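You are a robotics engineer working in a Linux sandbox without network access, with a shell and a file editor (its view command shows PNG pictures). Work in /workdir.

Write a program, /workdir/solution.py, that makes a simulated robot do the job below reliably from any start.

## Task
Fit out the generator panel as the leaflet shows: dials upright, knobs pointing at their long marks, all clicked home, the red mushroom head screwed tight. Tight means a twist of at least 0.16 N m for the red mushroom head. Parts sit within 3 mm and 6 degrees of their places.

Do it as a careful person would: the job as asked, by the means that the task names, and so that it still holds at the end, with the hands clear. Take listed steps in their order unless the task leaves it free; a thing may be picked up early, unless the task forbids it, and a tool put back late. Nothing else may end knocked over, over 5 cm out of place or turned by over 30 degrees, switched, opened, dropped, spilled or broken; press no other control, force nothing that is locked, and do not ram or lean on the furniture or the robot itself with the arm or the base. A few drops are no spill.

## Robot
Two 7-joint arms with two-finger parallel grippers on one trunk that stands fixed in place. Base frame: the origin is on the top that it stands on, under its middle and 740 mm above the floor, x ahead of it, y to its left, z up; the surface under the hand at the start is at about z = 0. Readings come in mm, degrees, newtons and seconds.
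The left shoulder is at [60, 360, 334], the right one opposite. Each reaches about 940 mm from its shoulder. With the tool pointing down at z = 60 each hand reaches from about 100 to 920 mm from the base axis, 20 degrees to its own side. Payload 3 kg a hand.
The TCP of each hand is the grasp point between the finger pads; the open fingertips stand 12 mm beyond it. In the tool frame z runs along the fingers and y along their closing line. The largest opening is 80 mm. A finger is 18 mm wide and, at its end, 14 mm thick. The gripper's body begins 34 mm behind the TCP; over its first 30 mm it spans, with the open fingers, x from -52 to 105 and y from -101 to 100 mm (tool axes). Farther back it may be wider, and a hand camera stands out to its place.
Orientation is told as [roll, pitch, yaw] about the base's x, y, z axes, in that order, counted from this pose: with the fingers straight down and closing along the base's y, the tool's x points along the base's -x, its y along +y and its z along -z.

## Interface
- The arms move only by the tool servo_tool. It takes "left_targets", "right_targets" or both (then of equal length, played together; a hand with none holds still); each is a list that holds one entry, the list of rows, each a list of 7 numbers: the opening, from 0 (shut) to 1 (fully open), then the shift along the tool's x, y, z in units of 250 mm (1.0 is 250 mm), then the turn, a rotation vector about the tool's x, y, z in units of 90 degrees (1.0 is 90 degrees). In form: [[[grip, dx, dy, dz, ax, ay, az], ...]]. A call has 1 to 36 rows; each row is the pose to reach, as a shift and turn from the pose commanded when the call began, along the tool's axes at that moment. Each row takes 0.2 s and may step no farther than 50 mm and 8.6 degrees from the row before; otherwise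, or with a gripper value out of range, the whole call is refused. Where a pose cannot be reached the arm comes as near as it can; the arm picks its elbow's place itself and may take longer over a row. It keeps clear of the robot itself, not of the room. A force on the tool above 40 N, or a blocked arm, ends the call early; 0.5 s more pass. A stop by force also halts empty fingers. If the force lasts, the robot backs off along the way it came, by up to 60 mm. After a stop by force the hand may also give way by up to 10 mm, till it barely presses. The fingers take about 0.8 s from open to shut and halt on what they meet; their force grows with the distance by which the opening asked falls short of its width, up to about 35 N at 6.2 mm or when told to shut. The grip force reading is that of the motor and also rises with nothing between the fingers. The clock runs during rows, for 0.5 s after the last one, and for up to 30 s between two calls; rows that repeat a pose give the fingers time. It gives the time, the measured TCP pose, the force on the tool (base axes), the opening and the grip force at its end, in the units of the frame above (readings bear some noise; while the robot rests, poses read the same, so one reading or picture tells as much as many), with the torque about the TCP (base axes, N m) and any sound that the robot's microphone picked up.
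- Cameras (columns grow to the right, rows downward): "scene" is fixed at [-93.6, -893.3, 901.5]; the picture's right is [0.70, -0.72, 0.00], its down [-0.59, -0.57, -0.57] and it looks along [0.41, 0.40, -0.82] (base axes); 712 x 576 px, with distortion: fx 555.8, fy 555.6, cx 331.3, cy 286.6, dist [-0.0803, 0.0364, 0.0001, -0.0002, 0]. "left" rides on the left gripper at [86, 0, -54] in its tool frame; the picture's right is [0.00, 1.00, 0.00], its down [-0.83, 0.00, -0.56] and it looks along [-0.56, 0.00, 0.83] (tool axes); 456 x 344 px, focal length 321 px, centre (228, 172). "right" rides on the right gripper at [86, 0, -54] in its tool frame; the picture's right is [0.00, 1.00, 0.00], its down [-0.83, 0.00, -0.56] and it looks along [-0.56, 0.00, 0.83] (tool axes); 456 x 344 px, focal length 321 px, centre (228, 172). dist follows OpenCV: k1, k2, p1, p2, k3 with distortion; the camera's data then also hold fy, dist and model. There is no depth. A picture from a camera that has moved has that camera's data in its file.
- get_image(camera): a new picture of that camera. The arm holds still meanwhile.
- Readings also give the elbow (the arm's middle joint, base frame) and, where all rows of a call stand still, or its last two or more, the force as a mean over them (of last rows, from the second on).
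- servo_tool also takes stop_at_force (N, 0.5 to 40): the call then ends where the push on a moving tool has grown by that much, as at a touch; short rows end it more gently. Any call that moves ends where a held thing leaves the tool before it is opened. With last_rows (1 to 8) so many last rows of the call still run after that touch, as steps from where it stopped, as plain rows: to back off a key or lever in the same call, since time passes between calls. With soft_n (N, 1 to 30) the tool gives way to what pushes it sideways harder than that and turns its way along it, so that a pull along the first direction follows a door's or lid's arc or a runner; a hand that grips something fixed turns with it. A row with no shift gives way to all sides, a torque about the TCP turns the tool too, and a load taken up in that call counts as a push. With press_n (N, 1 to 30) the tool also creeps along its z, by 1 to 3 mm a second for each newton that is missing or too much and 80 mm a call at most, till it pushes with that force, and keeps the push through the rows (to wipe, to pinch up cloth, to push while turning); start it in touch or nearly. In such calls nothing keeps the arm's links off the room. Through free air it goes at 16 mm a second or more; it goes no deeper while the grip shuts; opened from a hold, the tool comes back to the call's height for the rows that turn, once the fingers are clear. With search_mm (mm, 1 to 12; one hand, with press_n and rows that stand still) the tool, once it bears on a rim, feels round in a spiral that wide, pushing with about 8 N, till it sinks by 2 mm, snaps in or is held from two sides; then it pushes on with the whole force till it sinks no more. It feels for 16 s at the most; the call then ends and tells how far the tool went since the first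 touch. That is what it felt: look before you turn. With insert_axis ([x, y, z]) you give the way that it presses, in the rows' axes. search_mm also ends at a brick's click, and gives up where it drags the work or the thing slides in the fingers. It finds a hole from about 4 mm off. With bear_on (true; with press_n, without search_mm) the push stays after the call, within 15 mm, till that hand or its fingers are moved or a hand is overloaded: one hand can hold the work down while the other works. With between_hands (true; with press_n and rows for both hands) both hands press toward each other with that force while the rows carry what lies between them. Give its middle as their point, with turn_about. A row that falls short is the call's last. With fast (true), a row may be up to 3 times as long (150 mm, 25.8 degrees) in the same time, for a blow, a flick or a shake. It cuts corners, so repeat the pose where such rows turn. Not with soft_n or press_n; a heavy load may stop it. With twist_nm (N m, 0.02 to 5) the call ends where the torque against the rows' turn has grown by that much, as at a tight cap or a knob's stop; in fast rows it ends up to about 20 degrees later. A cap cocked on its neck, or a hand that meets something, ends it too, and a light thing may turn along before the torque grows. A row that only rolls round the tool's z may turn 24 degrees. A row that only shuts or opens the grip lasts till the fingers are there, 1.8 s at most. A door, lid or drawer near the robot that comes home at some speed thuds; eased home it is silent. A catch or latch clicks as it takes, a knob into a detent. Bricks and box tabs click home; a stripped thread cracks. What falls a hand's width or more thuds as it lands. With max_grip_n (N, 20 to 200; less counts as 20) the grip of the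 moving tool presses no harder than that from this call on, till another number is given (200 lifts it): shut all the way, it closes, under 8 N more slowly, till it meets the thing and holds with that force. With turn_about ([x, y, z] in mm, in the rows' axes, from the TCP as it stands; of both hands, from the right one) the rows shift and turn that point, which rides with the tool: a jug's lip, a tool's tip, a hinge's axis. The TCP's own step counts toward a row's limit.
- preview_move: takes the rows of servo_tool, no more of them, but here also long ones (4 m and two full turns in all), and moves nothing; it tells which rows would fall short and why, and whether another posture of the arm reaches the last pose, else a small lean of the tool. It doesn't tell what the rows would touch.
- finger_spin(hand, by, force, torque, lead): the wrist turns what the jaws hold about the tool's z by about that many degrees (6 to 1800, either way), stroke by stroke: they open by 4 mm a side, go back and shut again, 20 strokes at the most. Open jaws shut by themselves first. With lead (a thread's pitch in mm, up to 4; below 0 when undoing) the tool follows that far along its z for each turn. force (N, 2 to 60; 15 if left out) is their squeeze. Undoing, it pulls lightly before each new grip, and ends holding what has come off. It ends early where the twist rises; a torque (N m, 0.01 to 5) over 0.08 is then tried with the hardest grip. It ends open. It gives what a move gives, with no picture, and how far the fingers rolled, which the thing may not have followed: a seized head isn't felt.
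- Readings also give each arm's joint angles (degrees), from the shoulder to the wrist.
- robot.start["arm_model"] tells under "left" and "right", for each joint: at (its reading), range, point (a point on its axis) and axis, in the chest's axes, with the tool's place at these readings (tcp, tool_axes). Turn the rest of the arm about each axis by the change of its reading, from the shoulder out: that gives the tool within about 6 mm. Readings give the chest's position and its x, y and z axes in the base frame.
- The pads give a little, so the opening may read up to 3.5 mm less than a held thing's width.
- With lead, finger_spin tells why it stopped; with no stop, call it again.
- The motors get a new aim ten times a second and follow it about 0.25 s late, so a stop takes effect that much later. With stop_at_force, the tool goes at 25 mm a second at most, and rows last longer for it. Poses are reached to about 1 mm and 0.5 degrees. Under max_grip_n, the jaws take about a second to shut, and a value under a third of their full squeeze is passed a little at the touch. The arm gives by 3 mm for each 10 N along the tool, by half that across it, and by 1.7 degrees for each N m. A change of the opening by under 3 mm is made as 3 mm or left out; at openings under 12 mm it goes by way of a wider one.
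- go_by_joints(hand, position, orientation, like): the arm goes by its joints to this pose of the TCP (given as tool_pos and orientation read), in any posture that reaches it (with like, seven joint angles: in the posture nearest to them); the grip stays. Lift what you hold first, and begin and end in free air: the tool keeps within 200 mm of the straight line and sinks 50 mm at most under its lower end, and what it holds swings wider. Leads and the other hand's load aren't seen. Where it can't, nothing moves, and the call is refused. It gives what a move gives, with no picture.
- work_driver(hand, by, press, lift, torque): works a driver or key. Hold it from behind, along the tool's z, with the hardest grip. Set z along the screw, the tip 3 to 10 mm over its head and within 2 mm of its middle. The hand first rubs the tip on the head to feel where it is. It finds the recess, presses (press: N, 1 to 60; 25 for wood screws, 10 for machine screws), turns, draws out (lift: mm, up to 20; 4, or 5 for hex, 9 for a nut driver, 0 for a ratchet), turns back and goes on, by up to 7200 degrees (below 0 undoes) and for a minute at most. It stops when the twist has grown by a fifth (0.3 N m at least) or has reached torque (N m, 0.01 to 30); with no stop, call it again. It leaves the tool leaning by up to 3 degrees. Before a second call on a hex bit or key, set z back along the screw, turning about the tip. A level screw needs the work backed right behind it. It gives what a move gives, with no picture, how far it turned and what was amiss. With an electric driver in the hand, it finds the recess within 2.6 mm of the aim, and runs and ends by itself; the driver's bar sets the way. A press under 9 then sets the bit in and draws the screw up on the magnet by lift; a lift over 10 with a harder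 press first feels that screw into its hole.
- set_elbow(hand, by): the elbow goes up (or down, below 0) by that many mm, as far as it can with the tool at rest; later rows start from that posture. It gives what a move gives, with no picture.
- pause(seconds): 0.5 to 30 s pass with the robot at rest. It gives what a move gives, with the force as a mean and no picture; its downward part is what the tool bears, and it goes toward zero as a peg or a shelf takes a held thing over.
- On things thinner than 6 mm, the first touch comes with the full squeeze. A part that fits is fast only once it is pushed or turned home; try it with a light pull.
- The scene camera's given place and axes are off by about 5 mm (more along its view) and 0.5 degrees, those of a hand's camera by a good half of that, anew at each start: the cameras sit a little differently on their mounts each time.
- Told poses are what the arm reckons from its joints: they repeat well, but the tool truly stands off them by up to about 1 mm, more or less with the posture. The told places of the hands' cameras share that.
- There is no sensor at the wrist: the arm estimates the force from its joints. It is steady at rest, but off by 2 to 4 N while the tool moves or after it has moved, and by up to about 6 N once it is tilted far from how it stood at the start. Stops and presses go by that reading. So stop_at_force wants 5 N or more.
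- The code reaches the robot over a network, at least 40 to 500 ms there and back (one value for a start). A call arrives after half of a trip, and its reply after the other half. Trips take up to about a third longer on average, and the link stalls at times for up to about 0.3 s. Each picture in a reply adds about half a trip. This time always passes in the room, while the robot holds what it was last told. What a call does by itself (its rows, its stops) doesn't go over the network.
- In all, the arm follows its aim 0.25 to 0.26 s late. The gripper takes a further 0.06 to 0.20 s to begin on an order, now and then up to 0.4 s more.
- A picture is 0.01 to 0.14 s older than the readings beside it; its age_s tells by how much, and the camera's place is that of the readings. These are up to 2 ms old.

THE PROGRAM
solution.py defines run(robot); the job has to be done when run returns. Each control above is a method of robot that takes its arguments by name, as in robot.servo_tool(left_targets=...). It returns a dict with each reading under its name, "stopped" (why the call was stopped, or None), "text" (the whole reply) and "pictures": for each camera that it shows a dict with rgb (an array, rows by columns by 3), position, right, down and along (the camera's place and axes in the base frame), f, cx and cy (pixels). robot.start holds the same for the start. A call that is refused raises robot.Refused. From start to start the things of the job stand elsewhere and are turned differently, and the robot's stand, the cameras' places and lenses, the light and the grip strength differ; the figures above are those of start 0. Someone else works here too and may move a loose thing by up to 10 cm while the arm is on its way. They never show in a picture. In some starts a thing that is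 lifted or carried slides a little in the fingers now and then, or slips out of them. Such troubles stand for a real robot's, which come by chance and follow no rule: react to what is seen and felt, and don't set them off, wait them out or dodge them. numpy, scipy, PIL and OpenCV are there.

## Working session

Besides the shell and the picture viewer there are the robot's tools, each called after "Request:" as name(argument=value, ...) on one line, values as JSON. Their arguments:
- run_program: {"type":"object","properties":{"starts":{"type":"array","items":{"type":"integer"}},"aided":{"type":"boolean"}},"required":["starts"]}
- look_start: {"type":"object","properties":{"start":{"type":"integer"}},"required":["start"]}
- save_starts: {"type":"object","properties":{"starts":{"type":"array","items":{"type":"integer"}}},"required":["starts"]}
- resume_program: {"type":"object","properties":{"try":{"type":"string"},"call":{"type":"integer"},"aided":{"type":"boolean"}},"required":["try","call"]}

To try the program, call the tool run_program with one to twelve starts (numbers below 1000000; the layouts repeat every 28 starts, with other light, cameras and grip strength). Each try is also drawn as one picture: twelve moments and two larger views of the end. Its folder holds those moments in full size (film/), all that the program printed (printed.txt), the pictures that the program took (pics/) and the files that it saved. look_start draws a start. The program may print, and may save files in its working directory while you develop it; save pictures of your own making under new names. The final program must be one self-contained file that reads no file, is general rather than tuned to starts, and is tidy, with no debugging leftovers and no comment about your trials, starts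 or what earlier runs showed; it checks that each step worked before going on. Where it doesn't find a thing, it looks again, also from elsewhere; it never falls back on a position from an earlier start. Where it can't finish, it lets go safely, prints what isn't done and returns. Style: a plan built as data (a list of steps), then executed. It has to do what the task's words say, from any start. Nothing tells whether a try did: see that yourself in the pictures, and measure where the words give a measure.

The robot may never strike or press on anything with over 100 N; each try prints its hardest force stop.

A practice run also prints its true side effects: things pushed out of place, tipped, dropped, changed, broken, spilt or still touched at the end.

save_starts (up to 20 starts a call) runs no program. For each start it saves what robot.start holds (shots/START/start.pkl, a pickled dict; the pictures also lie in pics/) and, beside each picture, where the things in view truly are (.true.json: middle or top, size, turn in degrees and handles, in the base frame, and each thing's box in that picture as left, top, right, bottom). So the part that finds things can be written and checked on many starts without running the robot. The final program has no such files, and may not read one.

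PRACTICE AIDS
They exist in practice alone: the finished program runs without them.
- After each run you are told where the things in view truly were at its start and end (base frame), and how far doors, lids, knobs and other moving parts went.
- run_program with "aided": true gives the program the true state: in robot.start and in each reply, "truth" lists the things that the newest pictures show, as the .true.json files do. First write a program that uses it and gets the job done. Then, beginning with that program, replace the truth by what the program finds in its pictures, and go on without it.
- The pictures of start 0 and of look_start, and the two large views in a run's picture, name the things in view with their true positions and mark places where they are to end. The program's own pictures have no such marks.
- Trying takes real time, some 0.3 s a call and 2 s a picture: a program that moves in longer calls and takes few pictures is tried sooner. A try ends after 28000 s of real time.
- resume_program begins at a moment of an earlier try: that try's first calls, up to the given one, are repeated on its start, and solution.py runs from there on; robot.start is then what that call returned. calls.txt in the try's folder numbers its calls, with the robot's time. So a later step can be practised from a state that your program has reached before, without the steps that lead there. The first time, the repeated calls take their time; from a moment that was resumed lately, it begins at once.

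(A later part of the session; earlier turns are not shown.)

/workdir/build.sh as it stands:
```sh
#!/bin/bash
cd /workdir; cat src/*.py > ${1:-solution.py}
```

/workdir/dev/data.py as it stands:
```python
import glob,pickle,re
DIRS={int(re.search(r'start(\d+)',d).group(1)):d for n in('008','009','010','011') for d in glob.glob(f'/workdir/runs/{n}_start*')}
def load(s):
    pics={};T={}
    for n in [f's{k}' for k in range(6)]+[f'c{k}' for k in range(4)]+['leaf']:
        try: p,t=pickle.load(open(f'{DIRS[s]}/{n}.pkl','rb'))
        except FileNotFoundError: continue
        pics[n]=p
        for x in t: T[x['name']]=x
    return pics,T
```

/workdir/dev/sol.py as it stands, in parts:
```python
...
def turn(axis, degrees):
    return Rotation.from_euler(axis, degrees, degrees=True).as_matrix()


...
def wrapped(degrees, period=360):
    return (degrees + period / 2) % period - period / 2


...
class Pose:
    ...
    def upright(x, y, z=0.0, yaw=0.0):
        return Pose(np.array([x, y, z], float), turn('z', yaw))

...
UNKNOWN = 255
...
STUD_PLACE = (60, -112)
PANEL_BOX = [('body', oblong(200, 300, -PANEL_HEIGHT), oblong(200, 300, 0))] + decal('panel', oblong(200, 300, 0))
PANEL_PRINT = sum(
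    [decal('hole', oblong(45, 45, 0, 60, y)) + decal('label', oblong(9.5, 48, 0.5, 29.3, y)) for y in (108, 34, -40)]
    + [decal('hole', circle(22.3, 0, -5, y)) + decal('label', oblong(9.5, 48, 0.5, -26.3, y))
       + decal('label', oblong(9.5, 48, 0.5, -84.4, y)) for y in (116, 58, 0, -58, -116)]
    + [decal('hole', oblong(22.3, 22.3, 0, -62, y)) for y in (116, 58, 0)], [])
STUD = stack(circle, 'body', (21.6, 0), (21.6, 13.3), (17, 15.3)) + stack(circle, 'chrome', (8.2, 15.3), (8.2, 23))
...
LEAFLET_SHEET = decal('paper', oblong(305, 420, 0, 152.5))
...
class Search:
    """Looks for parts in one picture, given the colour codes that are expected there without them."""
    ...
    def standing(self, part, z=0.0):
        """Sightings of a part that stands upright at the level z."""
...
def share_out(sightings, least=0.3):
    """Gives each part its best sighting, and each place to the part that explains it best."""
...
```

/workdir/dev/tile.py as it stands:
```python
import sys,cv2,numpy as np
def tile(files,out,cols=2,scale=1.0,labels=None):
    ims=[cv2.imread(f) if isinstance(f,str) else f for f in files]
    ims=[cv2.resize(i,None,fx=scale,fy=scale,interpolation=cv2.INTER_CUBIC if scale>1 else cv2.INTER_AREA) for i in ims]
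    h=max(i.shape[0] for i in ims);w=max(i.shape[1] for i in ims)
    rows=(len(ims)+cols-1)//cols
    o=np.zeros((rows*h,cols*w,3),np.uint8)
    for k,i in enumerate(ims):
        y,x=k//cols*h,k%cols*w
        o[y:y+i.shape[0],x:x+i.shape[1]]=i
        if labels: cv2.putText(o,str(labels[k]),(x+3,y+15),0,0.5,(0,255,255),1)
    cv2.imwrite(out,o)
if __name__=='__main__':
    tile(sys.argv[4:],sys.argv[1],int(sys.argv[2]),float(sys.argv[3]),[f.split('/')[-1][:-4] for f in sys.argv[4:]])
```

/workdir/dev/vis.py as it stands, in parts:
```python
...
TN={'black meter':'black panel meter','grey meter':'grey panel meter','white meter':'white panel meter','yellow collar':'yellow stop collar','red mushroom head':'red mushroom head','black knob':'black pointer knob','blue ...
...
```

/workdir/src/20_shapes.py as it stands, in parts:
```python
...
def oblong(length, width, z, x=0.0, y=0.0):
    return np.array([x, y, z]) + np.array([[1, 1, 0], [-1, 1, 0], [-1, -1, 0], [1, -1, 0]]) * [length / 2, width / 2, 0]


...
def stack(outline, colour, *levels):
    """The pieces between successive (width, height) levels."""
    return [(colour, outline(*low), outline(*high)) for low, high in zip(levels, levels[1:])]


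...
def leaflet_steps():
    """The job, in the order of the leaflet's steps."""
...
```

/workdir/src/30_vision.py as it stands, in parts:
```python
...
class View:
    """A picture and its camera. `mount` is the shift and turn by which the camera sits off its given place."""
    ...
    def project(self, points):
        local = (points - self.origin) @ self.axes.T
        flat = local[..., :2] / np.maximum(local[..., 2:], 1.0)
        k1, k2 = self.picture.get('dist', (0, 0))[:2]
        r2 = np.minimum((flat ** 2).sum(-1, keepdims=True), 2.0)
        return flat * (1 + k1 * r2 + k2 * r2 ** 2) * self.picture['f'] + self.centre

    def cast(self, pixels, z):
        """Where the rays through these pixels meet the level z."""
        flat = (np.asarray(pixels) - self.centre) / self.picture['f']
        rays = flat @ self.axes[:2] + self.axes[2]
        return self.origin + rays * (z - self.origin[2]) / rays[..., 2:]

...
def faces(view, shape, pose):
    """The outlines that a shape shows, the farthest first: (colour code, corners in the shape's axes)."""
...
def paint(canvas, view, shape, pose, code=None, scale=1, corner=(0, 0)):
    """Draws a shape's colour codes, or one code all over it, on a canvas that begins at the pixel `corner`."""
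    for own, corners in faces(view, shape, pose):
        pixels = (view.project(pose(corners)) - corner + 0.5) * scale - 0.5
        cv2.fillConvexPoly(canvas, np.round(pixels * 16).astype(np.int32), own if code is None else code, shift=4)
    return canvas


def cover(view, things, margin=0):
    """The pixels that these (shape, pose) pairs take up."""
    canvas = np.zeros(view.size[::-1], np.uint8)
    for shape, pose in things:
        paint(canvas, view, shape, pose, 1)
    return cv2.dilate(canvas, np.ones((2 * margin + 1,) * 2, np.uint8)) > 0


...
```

View /workdir/view/a.png

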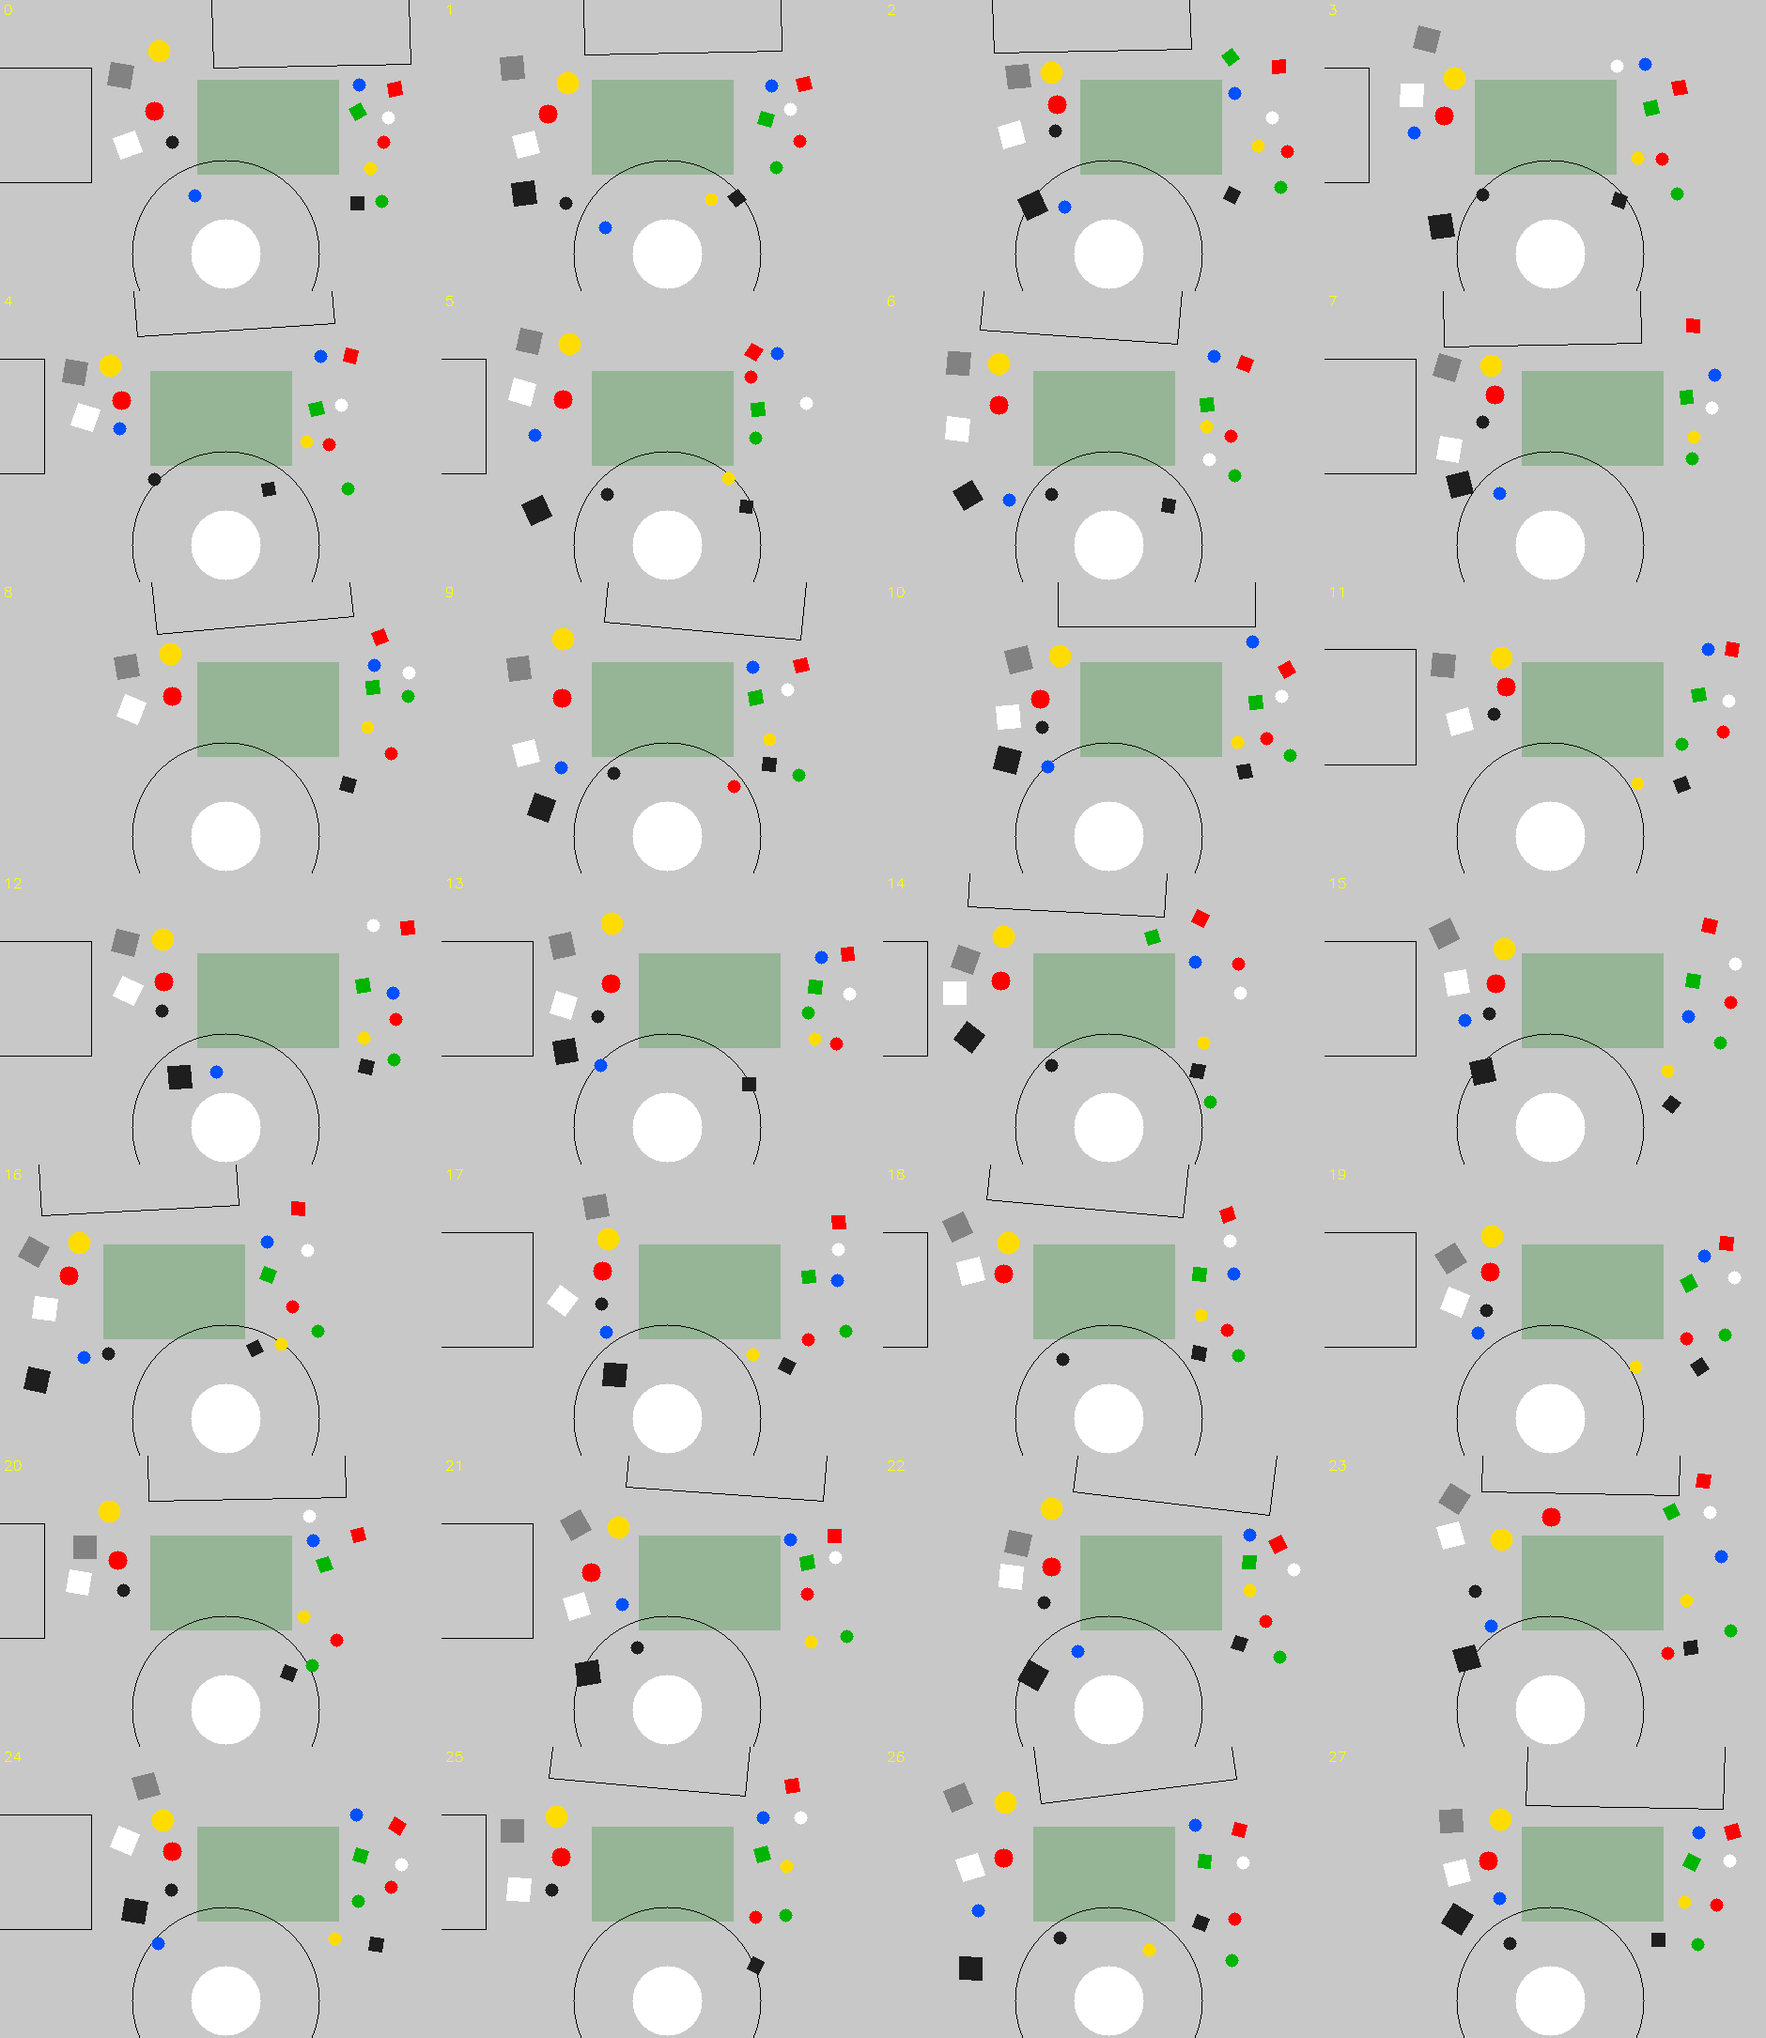

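```bash
cd /workdir/dev; cat > t4.py <<'E'
from vis import *
from data import load
import sys
s=int(sys.argv[1])
pics,T=load(s)
tile([pics[k]['rgb'][...,::-1] for k in ['s0','s1','s2','s3','s4','s5']],'../view/a.png',3,1.2,range(6))
E
cd ..; ./build.sh dev/sol.py; cd dev; python3 t4.py 12
```

```text
(no output)
```

View /workdir/view/a.png

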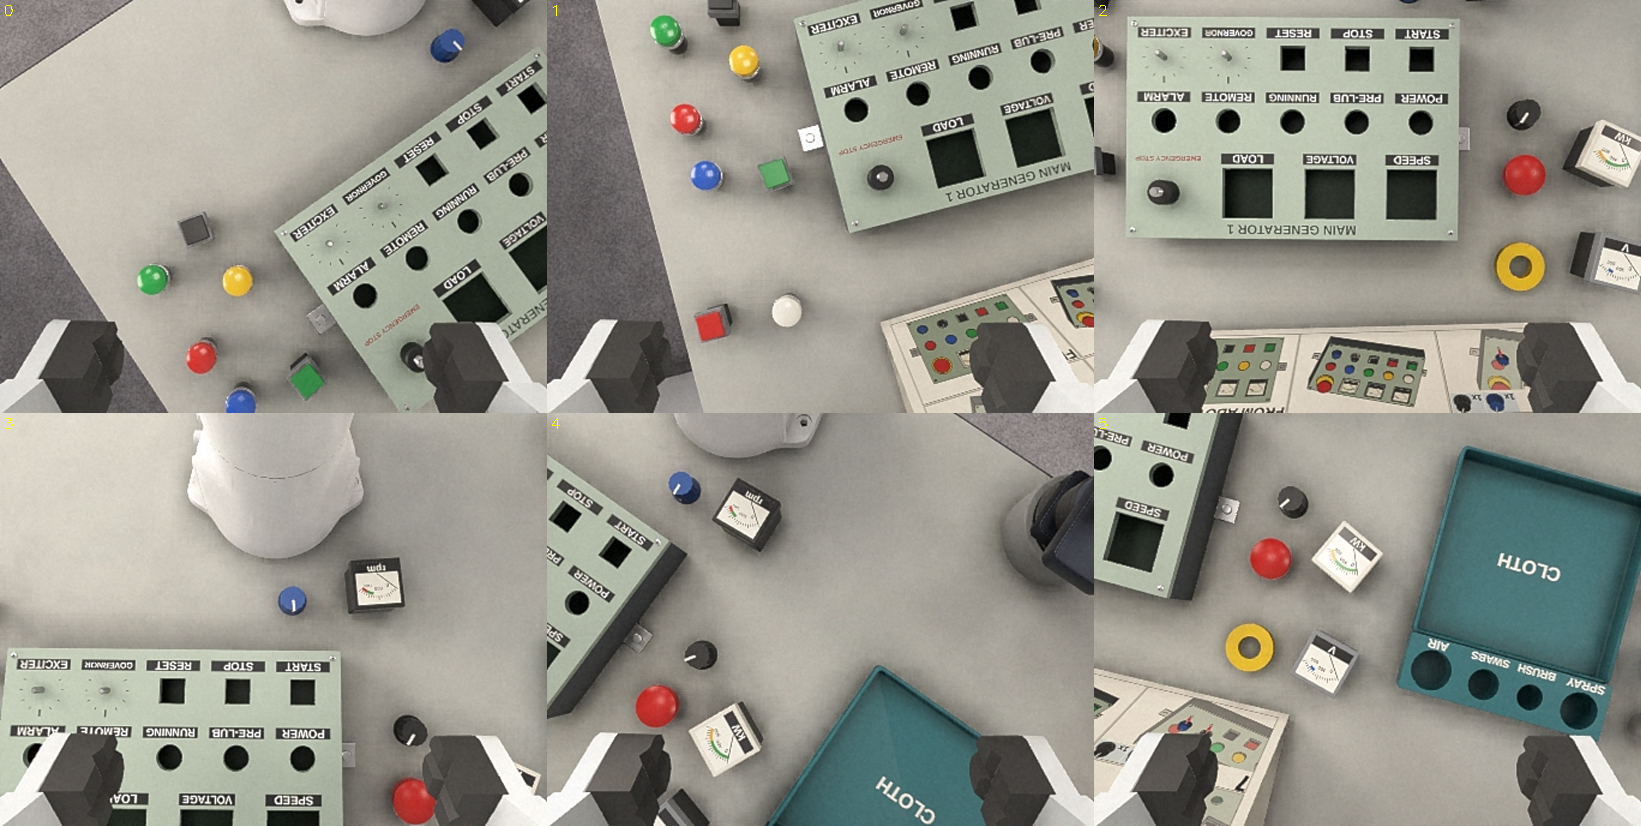

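```bash
cd /workdir/dev; cat > t5.py <<'E'
from vis import *
from data import load
import sys,time
C1=pickle.load(open('cal1.pkl','rb'))
def fingers(w):
    return [('body',oblong(20,b-a,z0,0,s*(w/2+(a+b)/2)),oblong(20,b-a,z1,0,s*(w/2+(a+b)/2))) for s in(-1,1) for a,b,z0,z1 in((0,15,-6,12),(0,21,-14,-6),(0,28,-30,-14))]
LUGS=[('chrome',oblong(24,22,-50,0,y),oblong(24,22,-44,0,y)) for y in(-160,160)]
def toolpose(pic):
    A=np.array([pic[k] for k in('right','down','along')]);CAX=np.array([[0,1,0],[-.8267,0,-.5627],[-.5627,0,.8267]])
    R=A.T@CAX;return Pose(np.array(pic['position'])-R@[86,0,-54],R)
def expected(v,P,L):
    c=np.zeros((344,456),np.uint8)
    paint(c,v,LUGS,P,UNKNOWN)
    paint(c,v,PANEL_BOX+PANEL_PRINT,P);paint(c,v,STUD,P*Pose.upright(*STUD_PLACE))
    paint(c,v,PANEL_BOX[1:],P,UNKNOWN)
    c[cover(v,[(LEAFLET_SHEET,L),(fingers(80),toolpose(v.picture)),(stack(circle,'body',(175,0),(130,140)),Pose.upright(55,-360)),(stack(circle,'body',(130,0),(130,140)),Pose.upright(0,0))],3)]=UNKNOWN
    return c
def setup(s):
    pics,T=load(s);p,R,m,white=C1[s];P=Pose(p,R)
    L=Pose.upright(*T['leaflet']['centre'][:2],0,T['leaflet']['yaw']+90)*Pose.upright(-96.5,0)*Pose(np.zeros(3),turn('y',-60))
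    return pics,T,P,L,m,white
if __name__=='__main__':
  for s in map(int,sys.argv[1:]):
    pics,T,P,L,m,white=setup(s);parts=leaflet_steps();S=[];t=time.time()
    for k in range(6):
        v=View(pics[f's{k}'],m,white);se=Search(v,expected(v,P,L))
        for part in parts:
            for x in se.standing(part): x.k=k;S.append(x)
    ch=share_out(S);msg=[]
    for part in parts:
        c=[x for x in ch if x.part is part];t0=T.get(TN[part.name])
        if not c: msg.append('%s MISSING'%part.name);continue
        c=c[0]
        if t0 is None: msg.append('%s notruth %s'%(part.name,c.pose.p));continue
        d=np.linalg.norm(c.pose.p[:2]-t0['centre'][:2]);dy=wrapped(c.pose.yaw-t0['yaw']-90,part.kind.symmetry) if part.kind.symmetry else 0
        if d>4 or abs(dy)>12: msg.append('%s d%.0f y%.0f q%.2f e%.0f v%d at %s'%(part.name,d,dy,c.quality,c.evidence,c.k,c.pose.p[:2].round()))
    print(s,'%.1fs'%(time.time()-t),'minq %.2f'%min(x.quality for x in ch),msg)
E
python3 t5.py 12 1 2 3
```

```text
12 6.2s minq 0.41 ['black button d179 y-1 q0.61 e230 v2 at [ 364. -627.]']
1 8.1s minq 0.40 ['black meter d630 y-7 q0.40 e583 v0 at [  -3. -656.]', 'grey meter d267 y1 q0.93 e584 v4 at [189. -55.]']
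2 7.2s minq 0.56 ['black button d194 y-20 q0.83 e222 v0 at [ 378. -615.]']
3 5.0s minq 0.39 []
```

```bash
cd /workdir/dev; cat > t6.py <<'E'
from t5 import *
s=int(sys.argv[1]);names=sys.argv[2:]
pics,T,P,L,m,white=setup(s);parts=leaflet_steps();ims=[]
for k in range(6):
    v=View(pics[f's{k}'],m,white);ex=expected(v,P,L);se=Search(v,ex)
    im=(np.clip(v.image*170,0,255)[...,::-1]).astype(np.uint8).copy();im[ex==UNKNOWN]//=2
    for part in parts:
        if part.name not in names: continue
        for x in se.standing(part):
            u=v.project(x.pose([0,0,part.kind.height]));print(k,part.name,x.pose.p.round(),round(x.pose.yaw),'q%.2f e%.0f'%(x.quality,x.evidence))
            for c,co in faces(v,part.shape,x.pose): cv2.polylines(im,[v.project(x.pose(co)).round().astype(np.int32)],True,(255,0,255))
    ims.append(im)
tile(ims,'../view/a.png',3,1.2,range(6))
E
python3 t6.py 1 'black meter' 'grey meter' 'black button'
```

```text
0 black meter [  -3. -656.    0.] 0 q0.40 e583
0 black meter [  21. -536.    0.] -30 q0.18 e230
0 grey meter [  -2. -646.    0.] -60 q0.58 e580
0 grey meter [  21. -536.    0.] -30 q0.26 e230
0 black button [ 179. -509.    0.] 40 q0.94 e193
1 black button [ 508. -701.   -0.] 5 q0.76 e179
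1 black button [ 510. -776.    0.] 0 q0.55 e166
3 black button [ 180. -508.    0.] 40 q0.94 e238
3 black button [ 174. -158.    0.] 10 q0.29 e93
4 black meter [189. -55.  -0.] 5 q0.73 e659
4 black meter [292. -60.   0.] 15 q0.42 e405
4 grey meter [189. -55.  -0.] 5 q0.93 e584
4 grey meter [293. -60.   0.] 15 q0.65 e436
4 black button [ 174. -143.    0.] 50 q0.70 e127
4 black button [178. -68.   0.] 10 q0.45 e88
4 black button [175. -46.  -0.] 5 q0.26 e55
4 black button [279. -61.   0.] 60 q0.15 e31
4 black button [279. -61.   0.] 65 q0.15 e31
5 black meter [454. -31.  -0.] 5 q0.24 e232
5 black meter [292. -59.   0.] 15 q0.42 e437
5 black meter [188. -56.   0.] 10 q0.37 e564
5 grey meter [456. -31.  -0.] 5 q0.73 e479
5 grey meter [292. -59.   0.] 15 q0.68 e487
5 grey meter [188. -56.   0.] 10 q0.44 e469
5 black button [216. -62.   0.] 15 q0.40 e127
5 black button [432.  55.   0.] 35 q0.70 e204
5 black button [433. 139.   0.] 15 q0.32 e131
5 black button [429. 100.   0.] 15 q0.45 e154
5 black button [447. -23.  -0.] 5 q0.19 e39
5 black button [448. -31.  -0.] 5 q0.18 e37
```

View /workdir/view/a.png

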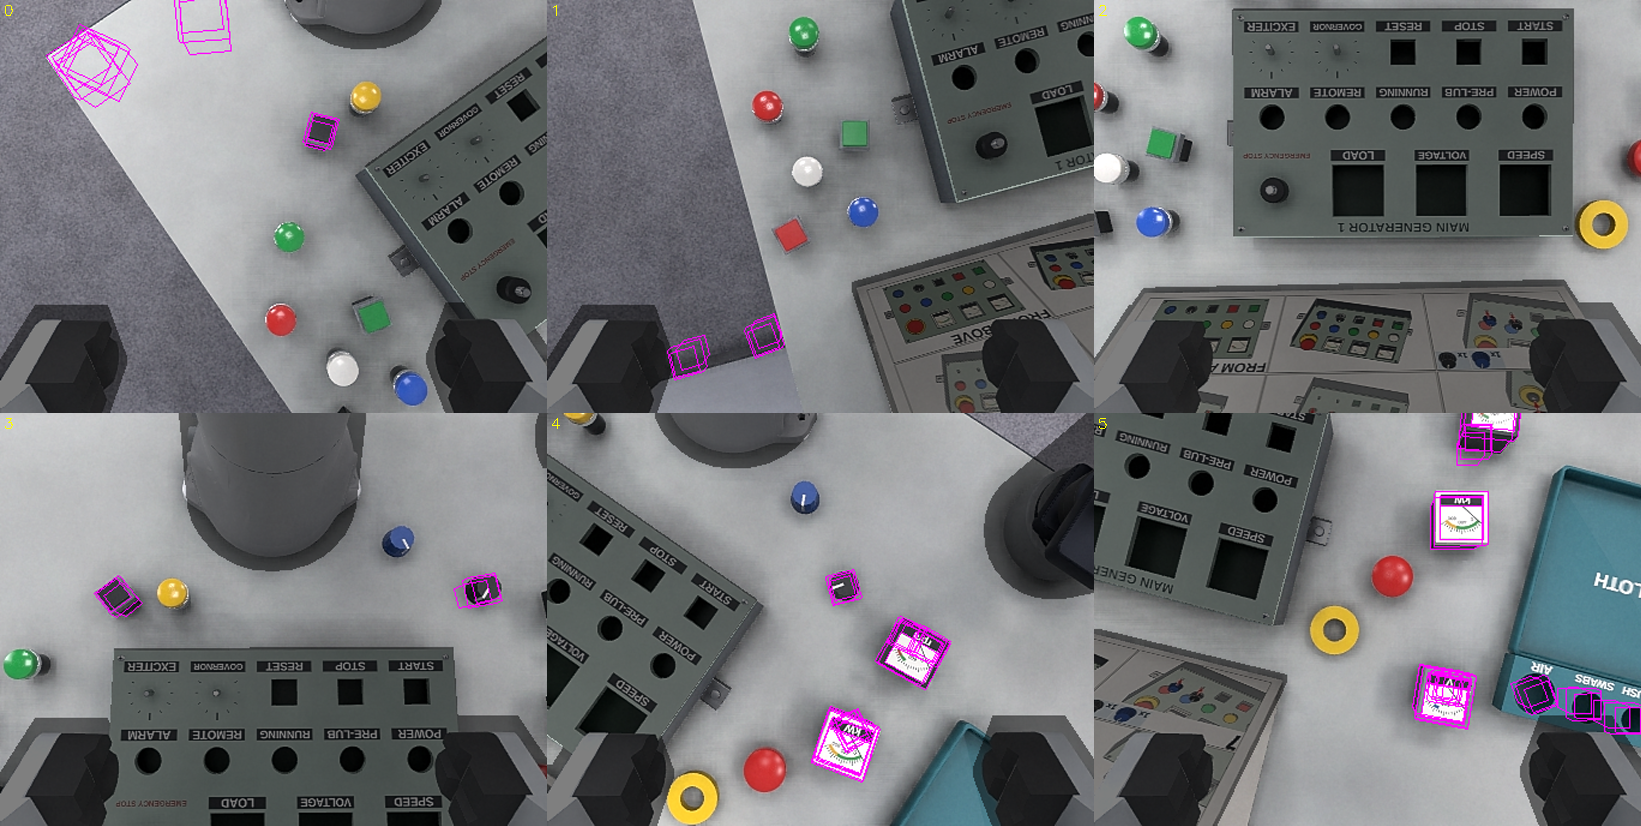

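```bash
cd /workdir/dev; cat > t7.py <<'E'
from t5 import *
ims=[]
for s in range(28):
    pics,T,P,L,m,white=setup(s)
    v=View(pics['s0'],m,white)
    ims.append((np.clip(v.image*170,0,255)[...,::-1]).astype(np.uint8))
    vals=[]
    for k in range(6):
        v=View(pics[f's{k}'],m,white);ex=expected(v,P,L)
        g=np.stack(np.meshgrid(np.arange(456),np.arange(344)),-1);w=v.cast(g,0.)
        ok=(ex==0)&(w[...,0]>100)&(w[...,0]<520)&(w[...,1]>P.p[1]-310)&(w[...,1]<P.p[1]+330)
        vals.append(v.image[ok])
    a=np.vstack(vals);v=View(pics['s0'],m,white);w=v.cast(g,0.);fl=v.image[(w[...,1]<P.p[1]-380)&(expected(v,P,L)==0)]
    print(s,np.median(a,0),np.percentile(a[:,1],[20,35,65,90,97]),np.median(fl,0) if len(fl) else None)
tile(ims,'../view/a.png',7,.55,range(28))
E
python3 t7.py
```

```text
0 [0.81 0.82 0.81] [0.65 0.76 0.88 1.04 1.16] [0.58 0.58 0.62]
1 [0.91 0.91 0.93] [0.75 0.84 0.97 1.1  1.19] [0.67 0.66 0.72]
2 [0.84 0.85 0.85] [0.68 0.78 0.91 1.04 1.14] [0.5  0.5  0.54]
3 [0.8  0.81 0.8 ] [0.66 0.73 0.86 0.97 1.07] [0.55 0.55 0.58]
4 [0.89 0.9  0.89] [0.72 0.83 0.96 1.1  1.17] [0.65 0.65 0.69]
5 [0.97 0.97 0.97] [0.79 0.9  1.04 1.16 1.22] [0.7  0.69 0.74]
6 [0.83 0.84 0.83] [0.7  0.78 0.89 0.98 1.1 ] [0.69 0.67 0.72]
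7 [0.77 0.78 0.78] [0.6  0.7  0.87 1.06 1.15] [0.55 0.54 0.57]
8 [0.78 0.79 0.79] [0.67 0.74 0.84 0.97 1.07] [0.49 0.5  0.53]
9 [0.93 0.94 0.93] [0.79 0.87 0.99 1.11 1.21] [0.69 0.68 0.72]
10 [0.86 0.86 0.86] [0.7  0.79 0.92 1.08 1.19] [0.59 0.59 0.62]
11 [0.78 0.79 0.79] [0.65 0.74 0.84 0.95 1.04] [0.56 0.55 0.58]
12 [0.83 0.83 0.83] [0.67 0.77 0.89 1.   1.1 ] [0.51 0.5  0.54]
13 [0.78 0.78 0.78] [0.63 0.71 0.85 1.01 1.08] [0.54 0.54 0.58]
14 [0.85 0.85 0.85] [0.72 0.8  0.91 1.01 1.08] [0.63 0.62 0.66]
15 [0.71 0.72 0.72] [0.59 0.66 0.78 0.88 0.92] [0.45 0.45 0.48]
16 [0.86 0.87 0.86] [0.71 0.8  0.92 1.03 1.13] [0.52 0.51 0.55]
17 [0.76 0.77 0.77] [0.62 0.7  0.83 0.95 1.06] [0.47 0.46 0.49]
18 [0.87 0.88 0.88] [0.72 0.81 0.93 1.04 1.13] [0.58 0.58 0.62]
19 [0.78 0.79 0.78] [0.63 0.72 0.85 1.   1.12] [0.54 0.53 0.57]
20 [0.96 0.97 0.96] [0.79 0.9  1.02 1.17 1.34] [0.73 0.71 0.76]
21 [0.83 0.84 0.83] [0.68 0.77 0.9  1.05 1.14] [0.61 0.62 0.66]
22 [0.77 0.79 0.78] [0.64 0.72 0.84 0.93 0.99] [0.51 0.51 0.55]
23 [0.82 0.83 0.82] [0.69 0.77 0.89 1.   1.12] [0.57 0.57 0.61]
24 [0.79 0.8  0.79] [0.63 0.73 0.86 0.98 1.05] [0.52 0.51 0.55]
25 [0.86 0.87 0.87] [0.73 0.82 0.92 1.01 1.1 ] [0.58 0.58 0.62]
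26 [0.94 0.95 0.94] [0.78 0.87 1.   1.11 1.19] [0.65 0.65 0.7 ]
27 [0.79 0.8  0.79] [0.6  0.71 0.88 1.06 1.16] [0.54 0.53 0.57]
```

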